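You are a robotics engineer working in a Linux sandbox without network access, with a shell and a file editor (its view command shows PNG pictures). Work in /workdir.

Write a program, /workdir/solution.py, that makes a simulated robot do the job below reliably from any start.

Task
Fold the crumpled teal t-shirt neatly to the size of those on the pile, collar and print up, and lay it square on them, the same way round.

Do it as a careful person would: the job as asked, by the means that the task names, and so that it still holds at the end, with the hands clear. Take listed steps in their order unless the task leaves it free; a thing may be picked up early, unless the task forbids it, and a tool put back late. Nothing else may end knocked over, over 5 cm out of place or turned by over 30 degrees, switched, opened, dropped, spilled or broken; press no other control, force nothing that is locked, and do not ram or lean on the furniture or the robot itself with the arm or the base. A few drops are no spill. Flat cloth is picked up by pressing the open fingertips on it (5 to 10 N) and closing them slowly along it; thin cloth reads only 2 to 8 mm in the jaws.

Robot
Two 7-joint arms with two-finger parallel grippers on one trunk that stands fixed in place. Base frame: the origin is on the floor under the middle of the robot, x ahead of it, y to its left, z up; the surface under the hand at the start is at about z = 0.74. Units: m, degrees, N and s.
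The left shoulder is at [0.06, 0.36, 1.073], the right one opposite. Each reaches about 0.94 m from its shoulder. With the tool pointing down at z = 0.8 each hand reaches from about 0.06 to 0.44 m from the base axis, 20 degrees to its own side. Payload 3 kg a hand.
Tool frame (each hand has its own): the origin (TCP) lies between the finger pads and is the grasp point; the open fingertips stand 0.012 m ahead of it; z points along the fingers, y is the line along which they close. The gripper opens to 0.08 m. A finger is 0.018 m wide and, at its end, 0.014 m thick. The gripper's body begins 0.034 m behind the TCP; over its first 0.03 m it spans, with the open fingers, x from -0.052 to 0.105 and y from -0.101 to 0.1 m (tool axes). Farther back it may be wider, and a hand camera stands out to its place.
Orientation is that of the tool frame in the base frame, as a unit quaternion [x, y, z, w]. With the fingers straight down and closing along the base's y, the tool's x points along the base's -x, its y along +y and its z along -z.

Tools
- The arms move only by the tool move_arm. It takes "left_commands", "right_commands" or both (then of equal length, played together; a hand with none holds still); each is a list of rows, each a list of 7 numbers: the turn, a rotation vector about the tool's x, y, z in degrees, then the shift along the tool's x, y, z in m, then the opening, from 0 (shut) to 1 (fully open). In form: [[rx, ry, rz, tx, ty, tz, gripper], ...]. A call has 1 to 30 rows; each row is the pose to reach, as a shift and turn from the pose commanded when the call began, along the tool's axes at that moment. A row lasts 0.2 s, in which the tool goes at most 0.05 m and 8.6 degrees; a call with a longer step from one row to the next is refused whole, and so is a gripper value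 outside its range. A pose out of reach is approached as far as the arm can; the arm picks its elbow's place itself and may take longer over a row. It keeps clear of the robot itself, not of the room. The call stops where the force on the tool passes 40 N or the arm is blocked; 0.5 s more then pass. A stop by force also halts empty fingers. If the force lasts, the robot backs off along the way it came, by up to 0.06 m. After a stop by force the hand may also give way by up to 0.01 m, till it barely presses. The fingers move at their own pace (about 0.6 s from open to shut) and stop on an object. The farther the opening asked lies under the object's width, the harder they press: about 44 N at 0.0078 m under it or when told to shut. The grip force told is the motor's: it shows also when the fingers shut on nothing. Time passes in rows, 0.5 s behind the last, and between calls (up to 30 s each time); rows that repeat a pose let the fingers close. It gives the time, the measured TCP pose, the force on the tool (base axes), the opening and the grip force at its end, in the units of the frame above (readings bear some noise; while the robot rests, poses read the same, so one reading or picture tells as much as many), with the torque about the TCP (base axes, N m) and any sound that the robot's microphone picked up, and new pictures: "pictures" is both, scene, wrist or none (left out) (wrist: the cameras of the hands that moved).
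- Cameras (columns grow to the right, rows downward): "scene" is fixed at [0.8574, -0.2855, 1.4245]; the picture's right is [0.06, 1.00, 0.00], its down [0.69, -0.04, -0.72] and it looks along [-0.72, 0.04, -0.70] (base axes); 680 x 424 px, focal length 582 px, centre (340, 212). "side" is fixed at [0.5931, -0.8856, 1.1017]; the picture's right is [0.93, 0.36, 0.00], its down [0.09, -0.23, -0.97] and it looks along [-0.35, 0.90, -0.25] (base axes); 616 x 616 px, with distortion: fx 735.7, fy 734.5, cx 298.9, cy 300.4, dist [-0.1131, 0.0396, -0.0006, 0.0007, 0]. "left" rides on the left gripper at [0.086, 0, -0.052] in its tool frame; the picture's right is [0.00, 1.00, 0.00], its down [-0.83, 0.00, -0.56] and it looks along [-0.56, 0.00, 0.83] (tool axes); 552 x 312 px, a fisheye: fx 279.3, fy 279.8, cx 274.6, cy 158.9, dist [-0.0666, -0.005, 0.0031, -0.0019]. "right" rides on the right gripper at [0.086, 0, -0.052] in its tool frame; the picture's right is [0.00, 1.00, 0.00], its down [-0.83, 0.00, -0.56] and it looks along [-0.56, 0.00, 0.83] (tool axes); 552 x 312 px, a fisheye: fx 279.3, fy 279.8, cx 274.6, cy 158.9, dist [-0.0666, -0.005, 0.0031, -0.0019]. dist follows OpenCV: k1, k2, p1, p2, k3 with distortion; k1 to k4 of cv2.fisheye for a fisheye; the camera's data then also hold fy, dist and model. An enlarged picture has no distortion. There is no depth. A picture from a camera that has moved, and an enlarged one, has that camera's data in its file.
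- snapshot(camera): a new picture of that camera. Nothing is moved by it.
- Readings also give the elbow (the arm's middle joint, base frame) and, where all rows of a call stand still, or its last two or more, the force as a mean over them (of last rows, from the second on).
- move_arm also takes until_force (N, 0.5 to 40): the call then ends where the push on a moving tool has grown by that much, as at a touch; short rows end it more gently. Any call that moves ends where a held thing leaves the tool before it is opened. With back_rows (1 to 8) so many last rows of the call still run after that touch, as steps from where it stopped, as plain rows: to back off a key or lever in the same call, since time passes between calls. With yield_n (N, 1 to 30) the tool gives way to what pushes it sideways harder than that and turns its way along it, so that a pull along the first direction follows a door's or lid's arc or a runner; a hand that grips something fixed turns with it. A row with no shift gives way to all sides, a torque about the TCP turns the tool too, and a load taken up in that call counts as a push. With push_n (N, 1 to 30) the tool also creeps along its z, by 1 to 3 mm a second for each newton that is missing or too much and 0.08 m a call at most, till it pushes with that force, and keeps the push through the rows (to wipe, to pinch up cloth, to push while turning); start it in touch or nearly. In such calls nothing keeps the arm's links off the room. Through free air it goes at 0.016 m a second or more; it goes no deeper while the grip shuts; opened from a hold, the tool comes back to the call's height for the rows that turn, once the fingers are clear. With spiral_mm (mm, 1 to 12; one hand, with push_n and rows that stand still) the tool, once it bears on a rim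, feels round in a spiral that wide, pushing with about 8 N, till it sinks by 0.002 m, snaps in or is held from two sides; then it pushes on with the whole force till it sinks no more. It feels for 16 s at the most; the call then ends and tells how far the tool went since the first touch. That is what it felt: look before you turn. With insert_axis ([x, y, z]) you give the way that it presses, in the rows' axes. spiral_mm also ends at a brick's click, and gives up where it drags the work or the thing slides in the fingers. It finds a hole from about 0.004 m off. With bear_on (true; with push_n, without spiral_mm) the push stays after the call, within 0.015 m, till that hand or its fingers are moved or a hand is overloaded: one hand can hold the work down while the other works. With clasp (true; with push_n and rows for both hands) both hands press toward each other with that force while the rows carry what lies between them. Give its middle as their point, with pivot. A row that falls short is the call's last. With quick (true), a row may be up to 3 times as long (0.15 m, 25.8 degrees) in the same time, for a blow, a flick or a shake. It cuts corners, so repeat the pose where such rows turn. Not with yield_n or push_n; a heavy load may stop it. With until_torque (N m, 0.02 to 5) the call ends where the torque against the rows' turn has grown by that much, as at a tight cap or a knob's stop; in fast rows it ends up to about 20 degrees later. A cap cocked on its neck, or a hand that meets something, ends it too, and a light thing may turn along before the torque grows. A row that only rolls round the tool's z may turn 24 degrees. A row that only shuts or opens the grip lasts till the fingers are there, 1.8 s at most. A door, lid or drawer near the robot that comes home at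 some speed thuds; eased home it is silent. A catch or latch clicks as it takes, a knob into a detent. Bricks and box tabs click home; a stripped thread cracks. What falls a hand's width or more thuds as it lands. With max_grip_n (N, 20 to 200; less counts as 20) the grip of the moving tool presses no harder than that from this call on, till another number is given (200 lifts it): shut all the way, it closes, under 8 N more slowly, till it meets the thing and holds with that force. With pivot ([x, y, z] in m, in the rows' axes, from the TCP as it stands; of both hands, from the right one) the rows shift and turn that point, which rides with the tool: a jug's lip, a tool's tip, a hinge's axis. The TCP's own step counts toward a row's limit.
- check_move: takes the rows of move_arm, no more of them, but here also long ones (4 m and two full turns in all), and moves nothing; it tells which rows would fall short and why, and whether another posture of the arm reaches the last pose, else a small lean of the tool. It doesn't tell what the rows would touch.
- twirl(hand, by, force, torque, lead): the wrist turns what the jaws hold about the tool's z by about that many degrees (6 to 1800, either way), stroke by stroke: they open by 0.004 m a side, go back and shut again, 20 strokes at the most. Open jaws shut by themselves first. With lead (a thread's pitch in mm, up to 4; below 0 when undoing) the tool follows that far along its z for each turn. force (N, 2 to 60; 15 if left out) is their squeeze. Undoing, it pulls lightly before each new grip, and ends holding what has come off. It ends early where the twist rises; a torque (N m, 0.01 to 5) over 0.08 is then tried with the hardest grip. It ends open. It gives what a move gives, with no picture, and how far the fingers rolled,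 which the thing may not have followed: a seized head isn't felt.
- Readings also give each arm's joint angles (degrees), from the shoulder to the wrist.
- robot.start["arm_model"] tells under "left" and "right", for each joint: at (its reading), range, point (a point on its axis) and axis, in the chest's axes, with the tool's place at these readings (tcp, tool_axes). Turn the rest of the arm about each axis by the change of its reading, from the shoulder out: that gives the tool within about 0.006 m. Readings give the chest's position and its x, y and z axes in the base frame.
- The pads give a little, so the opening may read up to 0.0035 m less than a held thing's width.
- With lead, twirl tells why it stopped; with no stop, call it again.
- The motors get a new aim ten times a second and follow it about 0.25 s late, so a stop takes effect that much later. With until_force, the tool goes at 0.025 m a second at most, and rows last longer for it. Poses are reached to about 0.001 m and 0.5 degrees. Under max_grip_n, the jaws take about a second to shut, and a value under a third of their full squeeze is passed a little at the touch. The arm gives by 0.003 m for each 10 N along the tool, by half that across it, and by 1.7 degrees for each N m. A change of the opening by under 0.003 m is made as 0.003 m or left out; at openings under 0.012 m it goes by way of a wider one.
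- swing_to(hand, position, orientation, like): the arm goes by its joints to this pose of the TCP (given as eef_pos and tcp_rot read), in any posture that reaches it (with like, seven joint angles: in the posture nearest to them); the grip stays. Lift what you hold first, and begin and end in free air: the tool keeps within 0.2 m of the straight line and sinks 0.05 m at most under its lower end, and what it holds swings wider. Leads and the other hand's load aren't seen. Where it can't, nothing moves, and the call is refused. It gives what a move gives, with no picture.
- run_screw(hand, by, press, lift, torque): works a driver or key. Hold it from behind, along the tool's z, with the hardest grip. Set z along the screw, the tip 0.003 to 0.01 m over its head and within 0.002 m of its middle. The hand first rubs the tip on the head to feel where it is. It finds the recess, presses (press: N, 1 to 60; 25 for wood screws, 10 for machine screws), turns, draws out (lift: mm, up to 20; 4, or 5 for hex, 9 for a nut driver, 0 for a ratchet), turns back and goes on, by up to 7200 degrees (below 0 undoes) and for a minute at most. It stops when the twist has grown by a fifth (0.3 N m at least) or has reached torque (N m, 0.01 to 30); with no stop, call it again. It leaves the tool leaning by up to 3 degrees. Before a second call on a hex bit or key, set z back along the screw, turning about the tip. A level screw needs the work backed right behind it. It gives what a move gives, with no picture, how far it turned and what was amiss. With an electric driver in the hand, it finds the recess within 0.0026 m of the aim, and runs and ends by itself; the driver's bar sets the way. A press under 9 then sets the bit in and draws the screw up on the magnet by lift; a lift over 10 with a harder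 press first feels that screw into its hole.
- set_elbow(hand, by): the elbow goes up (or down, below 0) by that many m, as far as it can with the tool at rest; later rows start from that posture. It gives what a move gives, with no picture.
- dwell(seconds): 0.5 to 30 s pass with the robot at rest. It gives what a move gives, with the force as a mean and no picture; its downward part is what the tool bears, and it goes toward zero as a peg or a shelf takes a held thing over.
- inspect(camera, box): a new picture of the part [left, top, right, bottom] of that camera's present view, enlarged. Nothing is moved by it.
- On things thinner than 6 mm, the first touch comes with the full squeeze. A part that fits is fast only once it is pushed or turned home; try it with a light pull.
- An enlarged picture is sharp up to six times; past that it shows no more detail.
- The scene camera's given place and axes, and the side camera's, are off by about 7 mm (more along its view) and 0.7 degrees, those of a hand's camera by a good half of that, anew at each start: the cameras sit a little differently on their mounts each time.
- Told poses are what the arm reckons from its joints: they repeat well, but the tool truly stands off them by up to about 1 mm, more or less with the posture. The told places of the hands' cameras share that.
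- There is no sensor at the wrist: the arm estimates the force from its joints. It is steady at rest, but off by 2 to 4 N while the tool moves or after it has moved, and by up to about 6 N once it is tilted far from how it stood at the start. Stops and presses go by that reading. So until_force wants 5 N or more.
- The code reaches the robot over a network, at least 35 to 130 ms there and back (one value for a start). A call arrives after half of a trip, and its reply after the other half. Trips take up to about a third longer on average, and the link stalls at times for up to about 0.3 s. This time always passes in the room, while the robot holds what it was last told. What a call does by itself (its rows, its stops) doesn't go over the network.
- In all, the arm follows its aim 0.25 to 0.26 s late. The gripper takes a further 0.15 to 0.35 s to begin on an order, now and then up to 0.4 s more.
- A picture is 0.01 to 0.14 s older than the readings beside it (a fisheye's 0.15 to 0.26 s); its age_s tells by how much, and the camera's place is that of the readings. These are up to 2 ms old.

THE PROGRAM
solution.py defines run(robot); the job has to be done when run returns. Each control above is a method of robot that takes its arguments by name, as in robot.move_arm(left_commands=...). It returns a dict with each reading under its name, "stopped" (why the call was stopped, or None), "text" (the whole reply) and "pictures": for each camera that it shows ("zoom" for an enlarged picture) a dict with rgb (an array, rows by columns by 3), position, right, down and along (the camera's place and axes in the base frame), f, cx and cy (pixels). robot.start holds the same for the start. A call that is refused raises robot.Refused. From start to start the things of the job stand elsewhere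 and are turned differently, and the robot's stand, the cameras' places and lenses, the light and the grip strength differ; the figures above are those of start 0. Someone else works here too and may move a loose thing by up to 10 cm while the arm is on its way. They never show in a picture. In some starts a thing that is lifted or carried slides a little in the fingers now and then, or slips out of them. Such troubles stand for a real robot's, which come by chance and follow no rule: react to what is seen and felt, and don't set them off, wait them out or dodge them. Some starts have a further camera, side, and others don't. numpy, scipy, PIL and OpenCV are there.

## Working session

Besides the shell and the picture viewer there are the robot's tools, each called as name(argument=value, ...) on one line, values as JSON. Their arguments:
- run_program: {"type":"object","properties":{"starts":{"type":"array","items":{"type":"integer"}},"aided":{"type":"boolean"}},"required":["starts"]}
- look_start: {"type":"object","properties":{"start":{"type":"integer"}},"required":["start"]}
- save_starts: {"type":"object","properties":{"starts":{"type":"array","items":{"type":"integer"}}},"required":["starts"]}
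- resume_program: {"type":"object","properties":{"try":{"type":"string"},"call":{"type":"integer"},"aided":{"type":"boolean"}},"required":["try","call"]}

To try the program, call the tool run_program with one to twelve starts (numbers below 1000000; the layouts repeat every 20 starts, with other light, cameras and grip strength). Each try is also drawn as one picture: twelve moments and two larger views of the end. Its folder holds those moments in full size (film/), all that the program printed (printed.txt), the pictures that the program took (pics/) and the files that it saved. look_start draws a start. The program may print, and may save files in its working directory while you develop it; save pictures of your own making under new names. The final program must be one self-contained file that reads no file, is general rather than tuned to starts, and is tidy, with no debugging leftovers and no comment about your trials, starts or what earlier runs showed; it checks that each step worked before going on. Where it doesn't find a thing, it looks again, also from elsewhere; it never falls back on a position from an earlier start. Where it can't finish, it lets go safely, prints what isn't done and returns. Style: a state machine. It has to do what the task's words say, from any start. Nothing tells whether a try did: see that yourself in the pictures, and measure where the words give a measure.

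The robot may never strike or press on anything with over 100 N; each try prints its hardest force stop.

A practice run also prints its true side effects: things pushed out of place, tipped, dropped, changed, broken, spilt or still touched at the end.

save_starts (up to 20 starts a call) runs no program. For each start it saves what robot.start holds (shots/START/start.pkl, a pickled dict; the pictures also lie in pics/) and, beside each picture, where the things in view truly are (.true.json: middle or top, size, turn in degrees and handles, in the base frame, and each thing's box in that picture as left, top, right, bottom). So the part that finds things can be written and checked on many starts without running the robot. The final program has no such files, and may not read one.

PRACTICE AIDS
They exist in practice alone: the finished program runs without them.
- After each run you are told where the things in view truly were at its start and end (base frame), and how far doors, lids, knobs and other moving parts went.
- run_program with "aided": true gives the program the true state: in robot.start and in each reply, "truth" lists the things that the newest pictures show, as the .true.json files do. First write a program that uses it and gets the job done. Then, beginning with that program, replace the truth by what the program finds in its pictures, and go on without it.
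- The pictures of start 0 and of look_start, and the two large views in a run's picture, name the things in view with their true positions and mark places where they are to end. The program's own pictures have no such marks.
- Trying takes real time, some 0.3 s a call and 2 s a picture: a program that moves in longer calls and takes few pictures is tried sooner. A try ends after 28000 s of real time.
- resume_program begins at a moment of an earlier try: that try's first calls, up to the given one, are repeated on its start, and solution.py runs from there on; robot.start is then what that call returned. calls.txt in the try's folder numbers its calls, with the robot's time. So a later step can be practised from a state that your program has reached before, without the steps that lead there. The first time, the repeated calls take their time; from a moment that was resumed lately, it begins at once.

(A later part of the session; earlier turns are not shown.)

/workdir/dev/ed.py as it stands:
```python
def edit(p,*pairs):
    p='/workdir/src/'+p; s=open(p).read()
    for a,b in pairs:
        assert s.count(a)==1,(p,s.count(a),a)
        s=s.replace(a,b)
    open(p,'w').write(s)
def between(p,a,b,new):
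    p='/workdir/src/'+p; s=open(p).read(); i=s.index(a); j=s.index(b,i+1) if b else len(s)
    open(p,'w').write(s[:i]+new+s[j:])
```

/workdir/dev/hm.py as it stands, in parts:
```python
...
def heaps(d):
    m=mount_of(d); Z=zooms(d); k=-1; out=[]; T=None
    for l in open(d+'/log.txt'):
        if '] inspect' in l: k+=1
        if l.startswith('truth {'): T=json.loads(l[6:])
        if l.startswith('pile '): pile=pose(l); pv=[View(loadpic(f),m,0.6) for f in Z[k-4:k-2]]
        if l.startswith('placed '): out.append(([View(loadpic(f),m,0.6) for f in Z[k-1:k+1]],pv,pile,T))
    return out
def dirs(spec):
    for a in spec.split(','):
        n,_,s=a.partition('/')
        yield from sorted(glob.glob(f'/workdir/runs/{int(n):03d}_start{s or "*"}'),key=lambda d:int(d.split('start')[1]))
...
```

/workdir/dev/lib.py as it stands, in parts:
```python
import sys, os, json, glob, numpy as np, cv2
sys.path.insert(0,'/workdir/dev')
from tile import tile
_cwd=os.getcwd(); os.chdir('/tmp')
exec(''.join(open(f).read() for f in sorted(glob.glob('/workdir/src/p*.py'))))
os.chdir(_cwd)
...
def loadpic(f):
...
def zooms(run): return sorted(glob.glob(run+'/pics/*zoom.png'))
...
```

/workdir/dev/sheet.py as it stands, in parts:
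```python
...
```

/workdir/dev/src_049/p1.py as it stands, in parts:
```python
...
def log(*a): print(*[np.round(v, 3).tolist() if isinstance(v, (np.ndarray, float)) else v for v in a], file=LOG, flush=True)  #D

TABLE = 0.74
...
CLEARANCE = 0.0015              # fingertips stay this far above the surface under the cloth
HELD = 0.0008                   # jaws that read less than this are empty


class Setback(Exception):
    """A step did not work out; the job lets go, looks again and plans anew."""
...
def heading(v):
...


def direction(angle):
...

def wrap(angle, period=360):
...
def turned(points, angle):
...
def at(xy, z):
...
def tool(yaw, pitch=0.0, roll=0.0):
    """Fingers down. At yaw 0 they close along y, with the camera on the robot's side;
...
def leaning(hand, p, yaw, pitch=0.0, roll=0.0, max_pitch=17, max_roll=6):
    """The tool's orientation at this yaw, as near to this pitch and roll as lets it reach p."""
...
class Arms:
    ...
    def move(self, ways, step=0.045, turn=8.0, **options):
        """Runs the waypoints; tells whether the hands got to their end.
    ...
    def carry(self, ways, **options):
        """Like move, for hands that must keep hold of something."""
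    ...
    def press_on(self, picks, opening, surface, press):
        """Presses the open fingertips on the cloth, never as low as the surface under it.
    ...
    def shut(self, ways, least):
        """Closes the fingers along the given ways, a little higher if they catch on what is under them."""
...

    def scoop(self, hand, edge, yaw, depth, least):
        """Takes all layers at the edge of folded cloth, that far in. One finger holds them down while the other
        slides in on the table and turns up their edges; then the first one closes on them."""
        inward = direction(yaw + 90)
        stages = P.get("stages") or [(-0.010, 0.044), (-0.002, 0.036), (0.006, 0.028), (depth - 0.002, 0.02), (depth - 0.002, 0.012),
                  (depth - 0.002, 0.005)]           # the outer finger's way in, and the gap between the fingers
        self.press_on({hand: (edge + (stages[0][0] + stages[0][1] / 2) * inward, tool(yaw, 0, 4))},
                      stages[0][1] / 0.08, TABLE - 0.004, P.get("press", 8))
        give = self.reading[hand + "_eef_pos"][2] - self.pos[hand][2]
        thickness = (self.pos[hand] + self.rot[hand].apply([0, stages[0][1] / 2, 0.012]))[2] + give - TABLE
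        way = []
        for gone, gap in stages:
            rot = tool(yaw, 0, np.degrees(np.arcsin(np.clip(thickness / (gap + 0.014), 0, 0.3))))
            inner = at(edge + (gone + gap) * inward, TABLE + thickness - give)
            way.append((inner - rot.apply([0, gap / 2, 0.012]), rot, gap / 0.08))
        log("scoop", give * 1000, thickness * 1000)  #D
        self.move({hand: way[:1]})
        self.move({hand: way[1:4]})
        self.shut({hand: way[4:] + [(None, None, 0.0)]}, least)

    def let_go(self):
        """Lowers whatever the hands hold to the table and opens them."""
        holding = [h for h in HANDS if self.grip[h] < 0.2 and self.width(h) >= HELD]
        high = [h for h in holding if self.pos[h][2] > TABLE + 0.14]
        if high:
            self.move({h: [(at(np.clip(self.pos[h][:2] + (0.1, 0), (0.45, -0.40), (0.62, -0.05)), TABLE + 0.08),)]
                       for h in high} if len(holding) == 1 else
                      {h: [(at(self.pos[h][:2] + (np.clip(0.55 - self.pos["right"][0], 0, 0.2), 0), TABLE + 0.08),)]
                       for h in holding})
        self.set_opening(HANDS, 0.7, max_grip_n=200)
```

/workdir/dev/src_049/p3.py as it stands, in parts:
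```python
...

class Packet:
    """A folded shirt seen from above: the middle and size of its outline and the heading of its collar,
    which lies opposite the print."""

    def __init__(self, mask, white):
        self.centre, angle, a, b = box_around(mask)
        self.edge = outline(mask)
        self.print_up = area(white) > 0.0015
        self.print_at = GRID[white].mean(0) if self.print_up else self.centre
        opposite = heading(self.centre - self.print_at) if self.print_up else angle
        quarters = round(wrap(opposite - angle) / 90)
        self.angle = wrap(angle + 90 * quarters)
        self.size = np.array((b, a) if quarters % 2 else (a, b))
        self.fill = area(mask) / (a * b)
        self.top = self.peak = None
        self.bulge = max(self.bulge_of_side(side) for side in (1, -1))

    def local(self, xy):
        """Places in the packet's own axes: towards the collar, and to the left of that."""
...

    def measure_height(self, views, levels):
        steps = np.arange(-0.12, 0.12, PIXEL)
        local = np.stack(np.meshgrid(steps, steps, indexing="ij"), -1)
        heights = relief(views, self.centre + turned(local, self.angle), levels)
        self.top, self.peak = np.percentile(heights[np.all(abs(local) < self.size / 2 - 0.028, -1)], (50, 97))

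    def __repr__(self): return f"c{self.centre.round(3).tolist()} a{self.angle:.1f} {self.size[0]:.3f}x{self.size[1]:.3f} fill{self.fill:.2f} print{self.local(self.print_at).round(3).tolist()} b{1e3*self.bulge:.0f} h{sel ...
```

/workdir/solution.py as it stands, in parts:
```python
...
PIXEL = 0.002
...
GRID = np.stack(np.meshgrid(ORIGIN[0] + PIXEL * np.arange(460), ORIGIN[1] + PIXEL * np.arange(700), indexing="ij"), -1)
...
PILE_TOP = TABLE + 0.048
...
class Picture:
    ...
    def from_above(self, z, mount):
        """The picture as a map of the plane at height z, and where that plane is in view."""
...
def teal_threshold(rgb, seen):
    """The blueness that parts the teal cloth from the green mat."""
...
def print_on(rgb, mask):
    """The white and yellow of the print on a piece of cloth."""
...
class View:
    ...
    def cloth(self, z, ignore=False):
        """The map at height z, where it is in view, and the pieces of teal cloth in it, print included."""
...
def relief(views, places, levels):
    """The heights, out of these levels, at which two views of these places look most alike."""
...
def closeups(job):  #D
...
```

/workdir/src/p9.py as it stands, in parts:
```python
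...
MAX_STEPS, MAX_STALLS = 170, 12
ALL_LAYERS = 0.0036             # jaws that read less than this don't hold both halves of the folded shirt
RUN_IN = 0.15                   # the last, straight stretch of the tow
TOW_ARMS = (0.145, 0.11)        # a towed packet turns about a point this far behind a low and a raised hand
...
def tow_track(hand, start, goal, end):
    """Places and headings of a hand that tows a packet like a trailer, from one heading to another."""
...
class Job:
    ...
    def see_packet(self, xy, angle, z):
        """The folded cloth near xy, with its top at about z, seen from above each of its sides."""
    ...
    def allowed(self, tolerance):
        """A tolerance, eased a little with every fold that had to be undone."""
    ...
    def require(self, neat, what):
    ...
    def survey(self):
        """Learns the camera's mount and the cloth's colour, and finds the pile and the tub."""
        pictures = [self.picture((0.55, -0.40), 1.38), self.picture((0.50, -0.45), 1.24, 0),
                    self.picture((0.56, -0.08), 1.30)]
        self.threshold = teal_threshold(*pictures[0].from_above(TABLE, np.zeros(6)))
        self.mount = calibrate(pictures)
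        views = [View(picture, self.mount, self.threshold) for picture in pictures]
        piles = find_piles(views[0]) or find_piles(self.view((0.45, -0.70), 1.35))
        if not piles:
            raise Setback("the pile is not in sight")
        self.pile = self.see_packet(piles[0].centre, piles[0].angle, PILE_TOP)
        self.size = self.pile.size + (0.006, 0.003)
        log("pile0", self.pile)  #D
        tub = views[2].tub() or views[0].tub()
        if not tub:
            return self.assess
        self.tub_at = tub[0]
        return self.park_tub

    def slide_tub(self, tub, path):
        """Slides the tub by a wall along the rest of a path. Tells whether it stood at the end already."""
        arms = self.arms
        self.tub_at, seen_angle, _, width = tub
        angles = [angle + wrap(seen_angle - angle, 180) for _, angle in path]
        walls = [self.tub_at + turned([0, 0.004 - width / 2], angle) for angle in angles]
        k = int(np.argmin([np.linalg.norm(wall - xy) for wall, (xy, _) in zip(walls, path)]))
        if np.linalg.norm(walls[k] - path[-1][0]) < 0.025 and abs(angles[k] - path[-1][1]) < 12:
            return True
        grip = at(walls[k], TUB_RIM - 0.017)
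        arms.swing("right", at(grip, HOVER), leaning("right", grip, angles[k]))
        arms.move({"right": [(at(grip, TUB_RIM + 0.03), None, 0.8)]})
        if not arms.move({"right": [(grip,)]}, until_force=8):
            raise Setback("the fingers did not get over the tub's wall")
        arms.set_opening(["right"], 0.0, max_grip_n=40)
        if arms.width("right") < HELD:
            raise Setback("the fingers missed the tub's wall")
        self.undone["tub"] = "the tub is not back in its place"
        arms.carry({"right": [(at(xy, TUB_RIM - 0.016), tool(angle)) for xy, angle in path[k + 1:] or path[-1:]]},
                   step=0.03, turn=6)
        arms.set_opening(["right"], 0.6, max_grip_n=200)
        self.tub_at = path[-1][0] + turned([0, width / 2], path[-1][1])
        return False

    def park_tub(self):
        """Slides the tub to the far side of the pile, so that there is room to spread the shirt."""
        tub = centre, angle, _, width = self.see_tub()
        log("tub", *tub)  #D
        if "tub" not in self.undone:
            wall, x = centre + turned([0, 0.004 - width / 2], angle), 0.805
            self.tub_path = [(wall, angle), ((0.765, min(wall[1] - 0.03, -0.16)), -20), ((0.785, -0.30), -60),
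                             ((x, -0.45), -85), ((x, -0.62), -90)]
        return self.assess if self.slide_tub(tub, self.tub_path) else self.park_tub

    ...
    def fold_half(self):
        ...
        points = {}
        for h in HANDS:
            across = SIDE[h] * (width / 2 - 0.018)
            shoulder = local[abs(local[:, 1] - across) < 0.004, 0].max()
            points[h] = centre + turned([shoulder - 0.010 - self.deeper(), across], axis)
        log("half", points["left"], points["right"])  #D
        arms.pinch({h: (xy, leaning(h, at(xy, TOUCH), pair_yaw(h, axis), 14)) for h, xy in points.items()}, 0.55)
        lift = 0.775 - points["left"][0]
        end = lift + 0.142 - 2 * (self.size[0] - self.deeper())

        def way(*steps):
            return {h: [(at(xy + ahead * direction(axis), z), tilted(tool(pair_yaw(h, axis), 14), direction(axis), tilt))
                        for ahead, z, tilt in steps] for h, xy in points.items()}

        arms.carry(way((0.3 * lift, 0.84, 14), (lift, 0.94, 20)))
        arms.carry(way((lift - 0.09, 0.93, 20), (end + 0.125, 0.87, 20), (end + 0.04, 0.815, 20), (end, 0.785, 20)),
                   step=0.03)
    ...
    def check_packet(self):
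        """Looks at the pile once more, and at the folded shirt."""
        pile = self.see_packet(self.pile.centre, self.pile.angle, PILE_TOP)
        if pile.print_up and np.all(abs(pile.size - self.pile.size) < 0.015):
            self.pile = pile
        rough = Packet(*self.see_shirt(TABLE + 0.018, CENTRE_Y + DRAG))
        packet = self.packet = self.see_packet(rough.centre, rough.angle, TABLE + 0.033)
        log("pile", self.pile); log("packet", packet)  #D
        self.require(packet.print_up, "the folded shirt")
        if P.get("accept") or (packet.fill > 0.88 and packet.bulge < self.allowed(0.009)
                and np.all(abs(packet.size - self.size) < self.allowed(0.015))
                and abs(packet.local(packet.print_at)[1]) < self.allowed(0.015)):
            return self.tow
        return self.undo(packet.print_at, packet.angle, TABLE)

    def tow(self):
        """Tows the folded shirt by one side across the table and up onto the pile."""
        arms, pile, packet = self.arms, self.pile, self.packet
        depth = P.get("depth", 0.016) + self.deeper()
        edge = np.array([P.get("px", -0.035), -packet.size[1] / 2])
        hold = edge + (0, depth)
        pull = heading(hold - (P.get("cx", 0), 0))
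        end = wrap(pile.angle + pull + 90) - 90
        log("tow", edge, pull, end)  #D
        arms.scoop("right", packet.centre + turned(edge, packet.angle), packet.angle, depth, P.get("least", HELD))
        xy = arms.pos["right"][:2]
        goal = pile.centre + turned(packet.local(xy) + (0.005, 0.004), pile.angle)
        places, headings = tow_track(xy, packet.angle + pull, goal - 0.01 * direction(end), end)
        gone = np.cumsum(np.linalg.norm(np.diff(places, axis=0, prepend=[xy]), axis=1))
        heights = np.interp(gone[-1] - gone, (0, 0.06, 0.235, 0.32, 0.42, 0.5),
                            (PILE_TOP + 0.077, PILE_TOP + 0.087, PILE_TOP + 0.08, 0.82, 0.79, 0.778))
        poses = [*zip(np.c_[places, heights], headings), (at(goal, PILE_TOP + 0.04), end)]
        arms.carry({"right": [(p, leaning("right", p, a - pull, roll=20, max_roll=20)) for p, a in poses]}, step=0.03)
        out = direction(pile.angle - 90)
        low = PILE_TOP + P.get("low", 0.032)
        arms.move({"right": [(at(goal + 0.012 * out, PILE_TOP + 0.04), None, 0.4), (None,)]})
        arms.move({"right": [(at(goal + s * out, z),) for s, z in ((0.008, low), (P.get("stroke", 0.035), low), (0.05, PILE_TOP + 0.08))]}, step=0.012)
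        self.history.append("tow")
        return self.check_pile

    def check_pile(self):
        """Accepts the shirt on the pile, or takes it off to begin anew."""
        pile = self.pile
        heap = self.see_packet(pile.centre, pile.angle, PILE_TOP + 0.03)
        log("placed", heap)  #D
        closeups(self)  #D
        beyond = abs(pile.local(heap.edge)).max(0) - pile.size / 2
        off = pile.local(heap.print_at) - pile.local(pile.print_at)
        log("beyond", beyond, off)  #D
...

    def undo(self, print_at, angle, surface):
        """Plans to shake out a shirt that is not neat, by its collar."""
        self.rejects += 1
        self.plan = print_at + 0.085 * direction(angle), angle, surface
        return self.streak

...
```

```bash
cd /workdir/dev; for s in 23 25 59 48 24; do grep -hE "^(packet|strip)" ../runs/049_start$s/log.txt | sed "s/^/$s /"; done; N=42 python3 pick.py 49 '^(23|25|59|48):fold_half>(streak|check_packet)|^(24|35|59):(streak|tow|check_pile)>(streak|tips)' 200 8 '(0.25,0.85,-0.62,0.12)'
```

```text
23 strip [0.551, -0.127] -4.485 0.435 0.182 0.917
23 packet c[0.553, -0.127] a173.8 0.205x0.179 fill0.94 print[-0.031, 0.008] b3 h0.771,0.779
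23 strip [0.565, -0.119] -2.361 0.435 0.192 0.945
23 packet c[0.548, -0.116] a-180.0 0.216x0.192 fill0.92 print[-0.036, 0.006] b2 h0.763,0.781
25 strip [0.545, -0.098] 0.955 0.432 0.177 0.953
25 packet c[0.552, -0.089] a-172.5 0.224x0.177 fill0.88 print[-0.032, 0.013] b5 h0.767,0.783
25 strip [0.56, -0.114] -1.264 0.427 0.185 0.941
25 packet c[0.552, -0.111] a-177.1 0.216x0.188 fill0.90 print[-0.036, 0.004] b12 h0.767,0.779
25 strip [0.556, -0.096] 0.0 0.432 0.18 0.956
25 packet c[0.548, -0.094] a177.6 0.212x0.177 fill0.93 print[-0.028, 0.006] b3 h0.771,0.783
59 strip [0.544, -0.121] -6.491 0.433 0.188 0.939
59 packet c[0.548, -0.117] a176.2 0.206x0.180 fill0.93 print[-0.037, 0.003] b3 h0.775,0.789
59 strip [0.551, -0.1] 2.99 0.435 0.189 0.941
59 packet c[0.559, -0.093] a-174.2 0.222x0.189 fill0.88 print[-0.037, 0.012] b3 h0.769,0.783
48 strip [0.564, -0.114] 1.998 0.429 0.191 0.938
48 packet c[0.55, -0.12] a-176.8 0.225x0.189 fill0.92 print[-0.033, -0.005] b4 h0.767,0.777
48 strip [0.537, -0.1] -0.843 0.42 0.177 0.935
48 packet c[0.554, -0.092] a-174.3 0.206x0.171 fill0.92 print[-0.029, -0.003] b2 h0.771,0.779
24 strip [0.557, -0.115] -2.726 0.436 0.188 0.913
24 packet c[0.546, -0.116] a-177.8 0.212x0.191 fill0.92 print[-0.027, -0.001] b2 h0.767,0.777
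24 strip [0.529, -0.111] -2.49 0.398 0.189 0.92
```

View /workdir/dev/t.png

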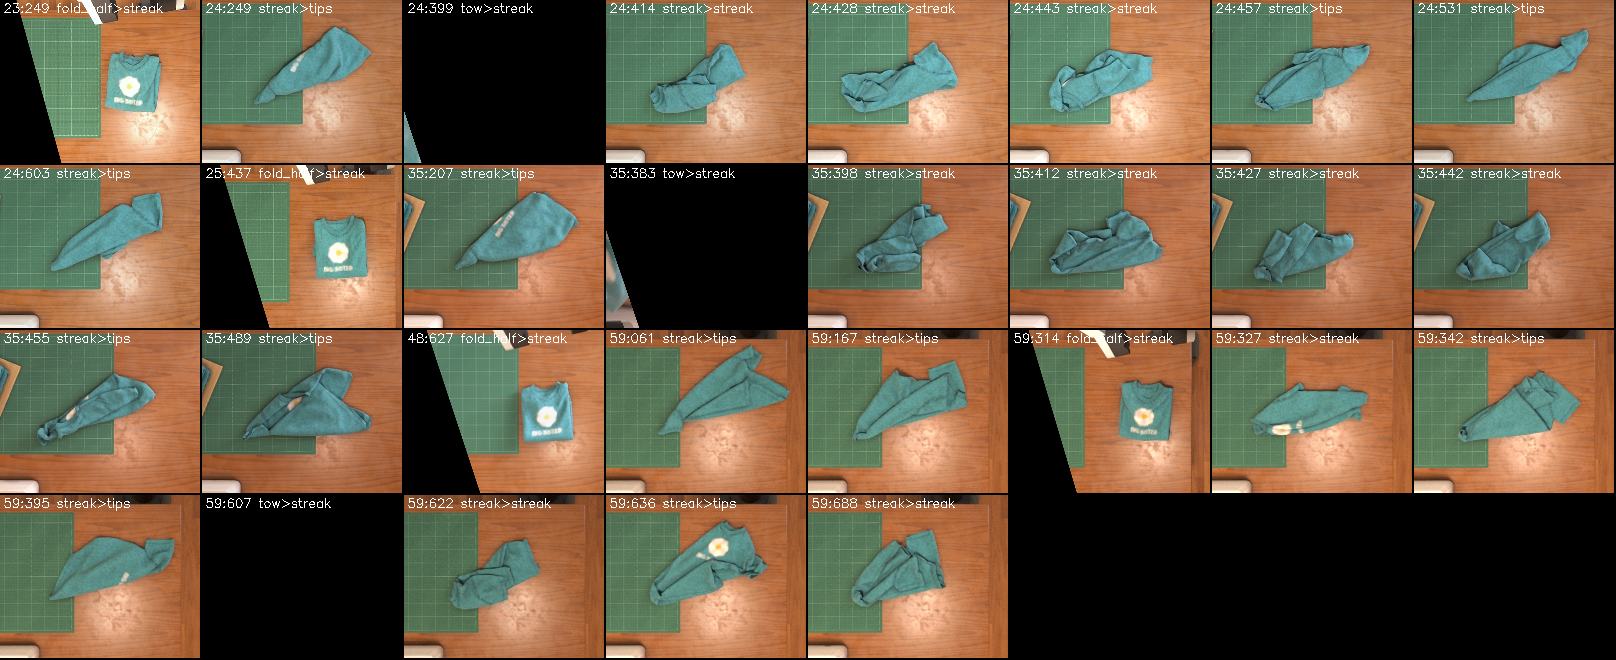

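```bash
cd /workdir/dev; python3 - <<'E'
from ed import *
between('p1.py','    def scoop(self','    def let_go','''    def scoop(self, hand, edge, yaw):
        """Takes all layers at the edge of folded cloth. One finger holds them down while the other slides in
        on the table and turns up their edges; then the first one closes on them."""
        inward = direction(yaw + 90)
        stages = [(-0.010, 0.044), (-0.002, 0.036), (0.006, 0.028), (0.014, 0.020), (0.014, 0.012), (0.014, 0.005)]
        slid, gap = stages[0]                   # how far in the outer finger is, and the gap to the inner one
        self.press_on({hand: (edge + (slid + gap / 2) * inward, tool(yaw, 0, 4))}, gap / 0.08, TABLE - 0.004, 8)
        aim = (self.pos[hand] + self.rot[hand].apply([0, gap / 2, 0.012]))[2]
        thickness = aim + self.reading[hand + "_eef_pos"][2] - self.pos[hand][2] - TABLE
        way = []
        for slid, gap in stages:
            rot = tool(yaw, 0, np.degrees(np.arcsin(np.clip(thickness / (gap + 0.014), 0, 0.3))))
            way.append((at(edge + (slid + gap) * inward, aim) - rot.apply([0, gap / 2, 0.012]), rot, gap / 0.08))
        log("scoop", thickness * 1000)  #D
        self.move({hand: way[:1]})
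        self.move({hand: way[1:4]})
        self.shut({hand: way[4:] + [(None, None, 0.0)]}, ALL_LAYERS)

''')
edit('p1.py',("HELD = 0.0008                   # jaws that read less than this are empty\n",
"HELD = 0.0008                   # jaws that read less than this are empty\nALL_LAYERS = 0.005              # and with less than this they don't hold both halves of the folded shirt\n"))
edit('p3.py',("self.top = self.peak = None","self.heights = self.top = self.peak = None"))
between('p3.py','    def measure_height','    def __repr__','''    def measure_height(self, views, levels):
        self.heights = relief(views, self.centre + turned(PATCH, self.angle), levels)
        self.top, self.peak = np.percentile(self.heights[np.all(abs(PATCH) < self.size / 2 - 0.028, -1)], (50, 97))

    def height_at(self, xy):
        distances = np.linalg.norm(PATCH - self.local(xy), axis=-1)
        return np.median(self.heights[distances < distances.min() + 0.01])

''')
edit('p3.py',('''


class Packet:''','''

# ---------------------------------------------------------------- folded shirts

PATCH = np.stack(np.meshgrid(*[np.arange(-0.12, 0.12, PIXEL)] * 2, indexing="ij"), -1)


class Packet:'''))
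edit('p9.py',("ALL_LAYERS = 0.0036             # jaws that read less than this don't hold both halves of the folded shirt\n",""),
("self.pile.size + (0.006, 0.003)","self.pile.size + (0.013, 0.003)"),
("end = lift + 0.142 -","end = lift + 0.139 -"),
("                   step=0.03, turn=6)","                   step=0.03, turn=6, until_force=18)"))
between('p9.py','        if "tub" not in self.undone:\n            wall','        return self.assess if self.slide_tub','''        home = self.tub_path[0] if "tub" in self.undone else (centre + turned([0, 0.004 - width / 2], angle), angle)
        far, nearer = max(0.775, self.pile.centre[0] + 0.21), 0.015 * min(self.stalls, 2)
        self.tub_path = [home] + [((x - nearer, y), turn) for x, y, turn in (
            (0.735, min(home[0][1] - 0.03, -0.16), -20), (0.745, -0.30, -60), (far - 0.015, -0.45, -85), (far, -0.62, -90))]
''')
between('p9.py','        self.require(packet.print_up, "the folded shirt")','    def undo(self','''        self.require(packet.print_up, "the folded shirt")
        if (packet.fill > 0.875 and packet.bulge < self.allowed(0.009)
                and np.all(abs(packet.size - self.size) < self.allowed(0.016))
                and abs(packet.local(packet.print_at)[1]) < self.allowed(0.015)):
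            return self.tow
        return self.undo(packet.print_at, packet.angle, TABLE)

    def tow(self):
        """Tows the folded shirt by one side across the table and up onto the pile, and strokes that side flat.
        Held nearer to its fold than to its collar, the loose collar trails and is not dragged under."""
        arms, pile, packet = self.arms, self.pile, self.packet
        edge = np.array([-0.035, -packet.size[1] / 2])
        pull = heading(edge + (0, 0.016))
        end = wrap(pile.angle + pull + 90) - 90
        log("tow", edge, pull, end)  #D
        arms.scoop("right", packet.centre + turned(edge, packet.angle), packet.angle)
        start = arms.pos["right"][:2]
        goal = pile.centre + turned(packet.local(start) + (0.001, 0.010), pile.angle)
        places, headings = tow_track(start, packet.angle + pull, goal - 0.01 * direction(end), end)
        gone = np.cumsum(np.linalg.norm(np.diff(places, axis=0, prepend=[start]), axis=1))
        heights = np.interp(gone[-1] - gone, (0, 0.06, 0.235, 0.32, 0.42, 0.5),
                            (PILE_TOP + 0.077, PILE_TOP + 0.087, PILE_TOP + 0.08, 0.82, 0.79, 0.778))
        poses = [*zip(np.c_[places, heights], headings), (at(goal, PILE_TOP + 0.04), end)]
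        arms.carry({"right": [(p, leaning("right", p, a - pull, roll=20, max_roll=20)) for p, a in poses]}, step=0.03)
        out = direction(pile.angle - 90)
        arms.move({"right": [(at(goal + 0.012 * out, PILE_TOP + 0.04), None, 0.4), ()]})
        arms.move({"right": [(at(goal + s * out, PILE_TOP + z),)
                             for s, z in ((0.008, 0.032), (0.035, 0.032), (0.05, 0.08))]}, step=0.012)
        self.history.append("tow")
        return self.check_pile

    def check_pile(self):
        """Accepts the shirt on the pile, or takes it off to begin anew. The pile's own collar looks just like
        the shirt's, so the height tells whether the shoulders are covered."""
        pile = self.pile
        heap = self.see_packet(pile.centre, pile.angle, PILE_TOP + 0.03)
        log("placed", heap)  #D
        closeups(self)  #D
        if heap.peak < pile.top + 0.014:
            raise Setback("the shirt is neither on the table nor on the pile")
        beyond = abs(pile.local(heap.edge)).max(0) - pile.size / 2
        print_off = pile.local(heap.print_at) - pile.local(pile.print_at)
        shoulders = min(heap.height_at(pile.centre + turned((pile.size[0] / 2 - 0.028, y), pile.angle))
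                        for y in (0.055, -0.055))
        log("beyond", beyond, print_off, shoulders - pile.top, heap.peak - pile.top, heap.bulge)  #D
        if (heap.print_up and np.all(beyond < 0.021) and np.all(abs(print_off - (0.013, 0)) < 0.018)
                and heap.bulge < 0.017 and shoulders > pile.top + 0.009 and heap.peak < pile.top + 0.06):
            del self.undone["shirt"]
            return self.return_tub
        return self.undo(heap.print_at, pile.angle, PILE_TOP + 0.003)

''')
E
python3 mk.py -- 'STOP=lambda j,n: j.arms.n>640'; python3 -m pyflakes ../solution.py 2>/dev/null | head; python3 -c "
import ast;ast.parse(open('/workdir/solution.py').read())"; grep -n "P\.get" ../solution.py; python3 - <<'E'
import sys; sys.path.insert(0,'/workdir/dev')
from hm import *
import lib
for d in dirs('41/18,41/28,41/13,49/23,49/35,49/25'):
    thr=teal_threshold(*loadpic(zooms(d)[0]).from_above(TABLE,np.zeros(6)))
    for V,PV,(c,a),T in heaps(d):
        def pk(V,z):
            M=[];W=[]
            for v in V:
                v.threshold=thr; rgb,_,p=v.cloth(z-0.01); M.append(min(p,key=lambda q:np.linalg.norm(GRID[q].mean(0)-c))); W.append(print_on(rgb,M[-1]))
            p=Packet(M[0]&M[1],W[0]|W[1]); p.measure_height(V,np.arange(z-0.05,z+0.05,0.002)); return p
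        pile=pk(PV,PILE_TOP); heap=pk(V,PILE_TOP+0.03); empty=pk(PV,PILE_TOP+0.03)
        print(d[-11:],[round(heap.height_at(pile.centre+turned((pile.size[0]/2-0.028,y),pile.angle))-pile.top,3) for y in (.055,-.055)],round(heap.peak-pile.top,3),round(empty.peak-pile.top,3))
E
```

```text
1274:                if P.get('halt'): raise SystemExit  #D
041_start18 [np.float64(0.02), np.float64(0.012)] 0.046 0.002
041_start18 [np.float64(0.03), np.float64(0.004)] 0.048 0.002
041_start28 [np.float64(0.04), np.float64(0.0)] 0.052 0.002
041_start28 [np.float64(0.078), np.float64(0.008)] 0.048 0.004
041_start13 [np.float64(0.014), np.float64(0.018)] 0.046 0.004
049_start23 [np.float64(0.034), np.float64(0.018)] 0.044 0.002
049_start35 [np.float64(0.026), np.float64(0.018)] 0.042 0.004
049_start35 [np.float64(0.014), np.float64(0.03)] 0.04 0.002
049_start25 [np.float64(0.03), np.float64(0.018)] 0.05 0.002
049_start25 [np.float64(0.03), np.float64(0.024)] 0.044 0.002
```

```bash
cd /workdir; ls; ls dev | head -50; wc -l src/*.py solution.py; grep -n "STOP" solution.py | head
```

```text
dev
pics
runs
shots
solution.py
src
start0
all.py
base0.py
base1.py
cov.py
e1.py
e2.py
e3.py
e4.py
ed.py
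fin.py
folds.py
hm.py
hp.py
last.sh
lastz.py
lg.sh
lib.py
m0.png
m1.png
m2.png
m3.png
mat.py
mk.py
mont.py
ov.py
ovw.py
pick.py
pio.py
pk.py
rd.py
sheet.py
src_024
src_038
src_039
src_049
stack.py
summ.py
sv.py
t.png
t1.png
t1.py
t2.py
t3.py
t4.py
t5.py
tile.py
trk.py
tw.py
vis0.py
   334 src/p1.py
   226 src/p2.py
   189 src/p3.py
    23 src/p8.py
   519 src/p9.py
  1293 solution.py
  2584 total
763:RESUME = {}; STOP = lambda job, name: False  #D
1264:            if STOP(self, state.__name__): raise SystemExit  #D
1293:STOP=lambda j,n: j.arms.n>640  #D
```

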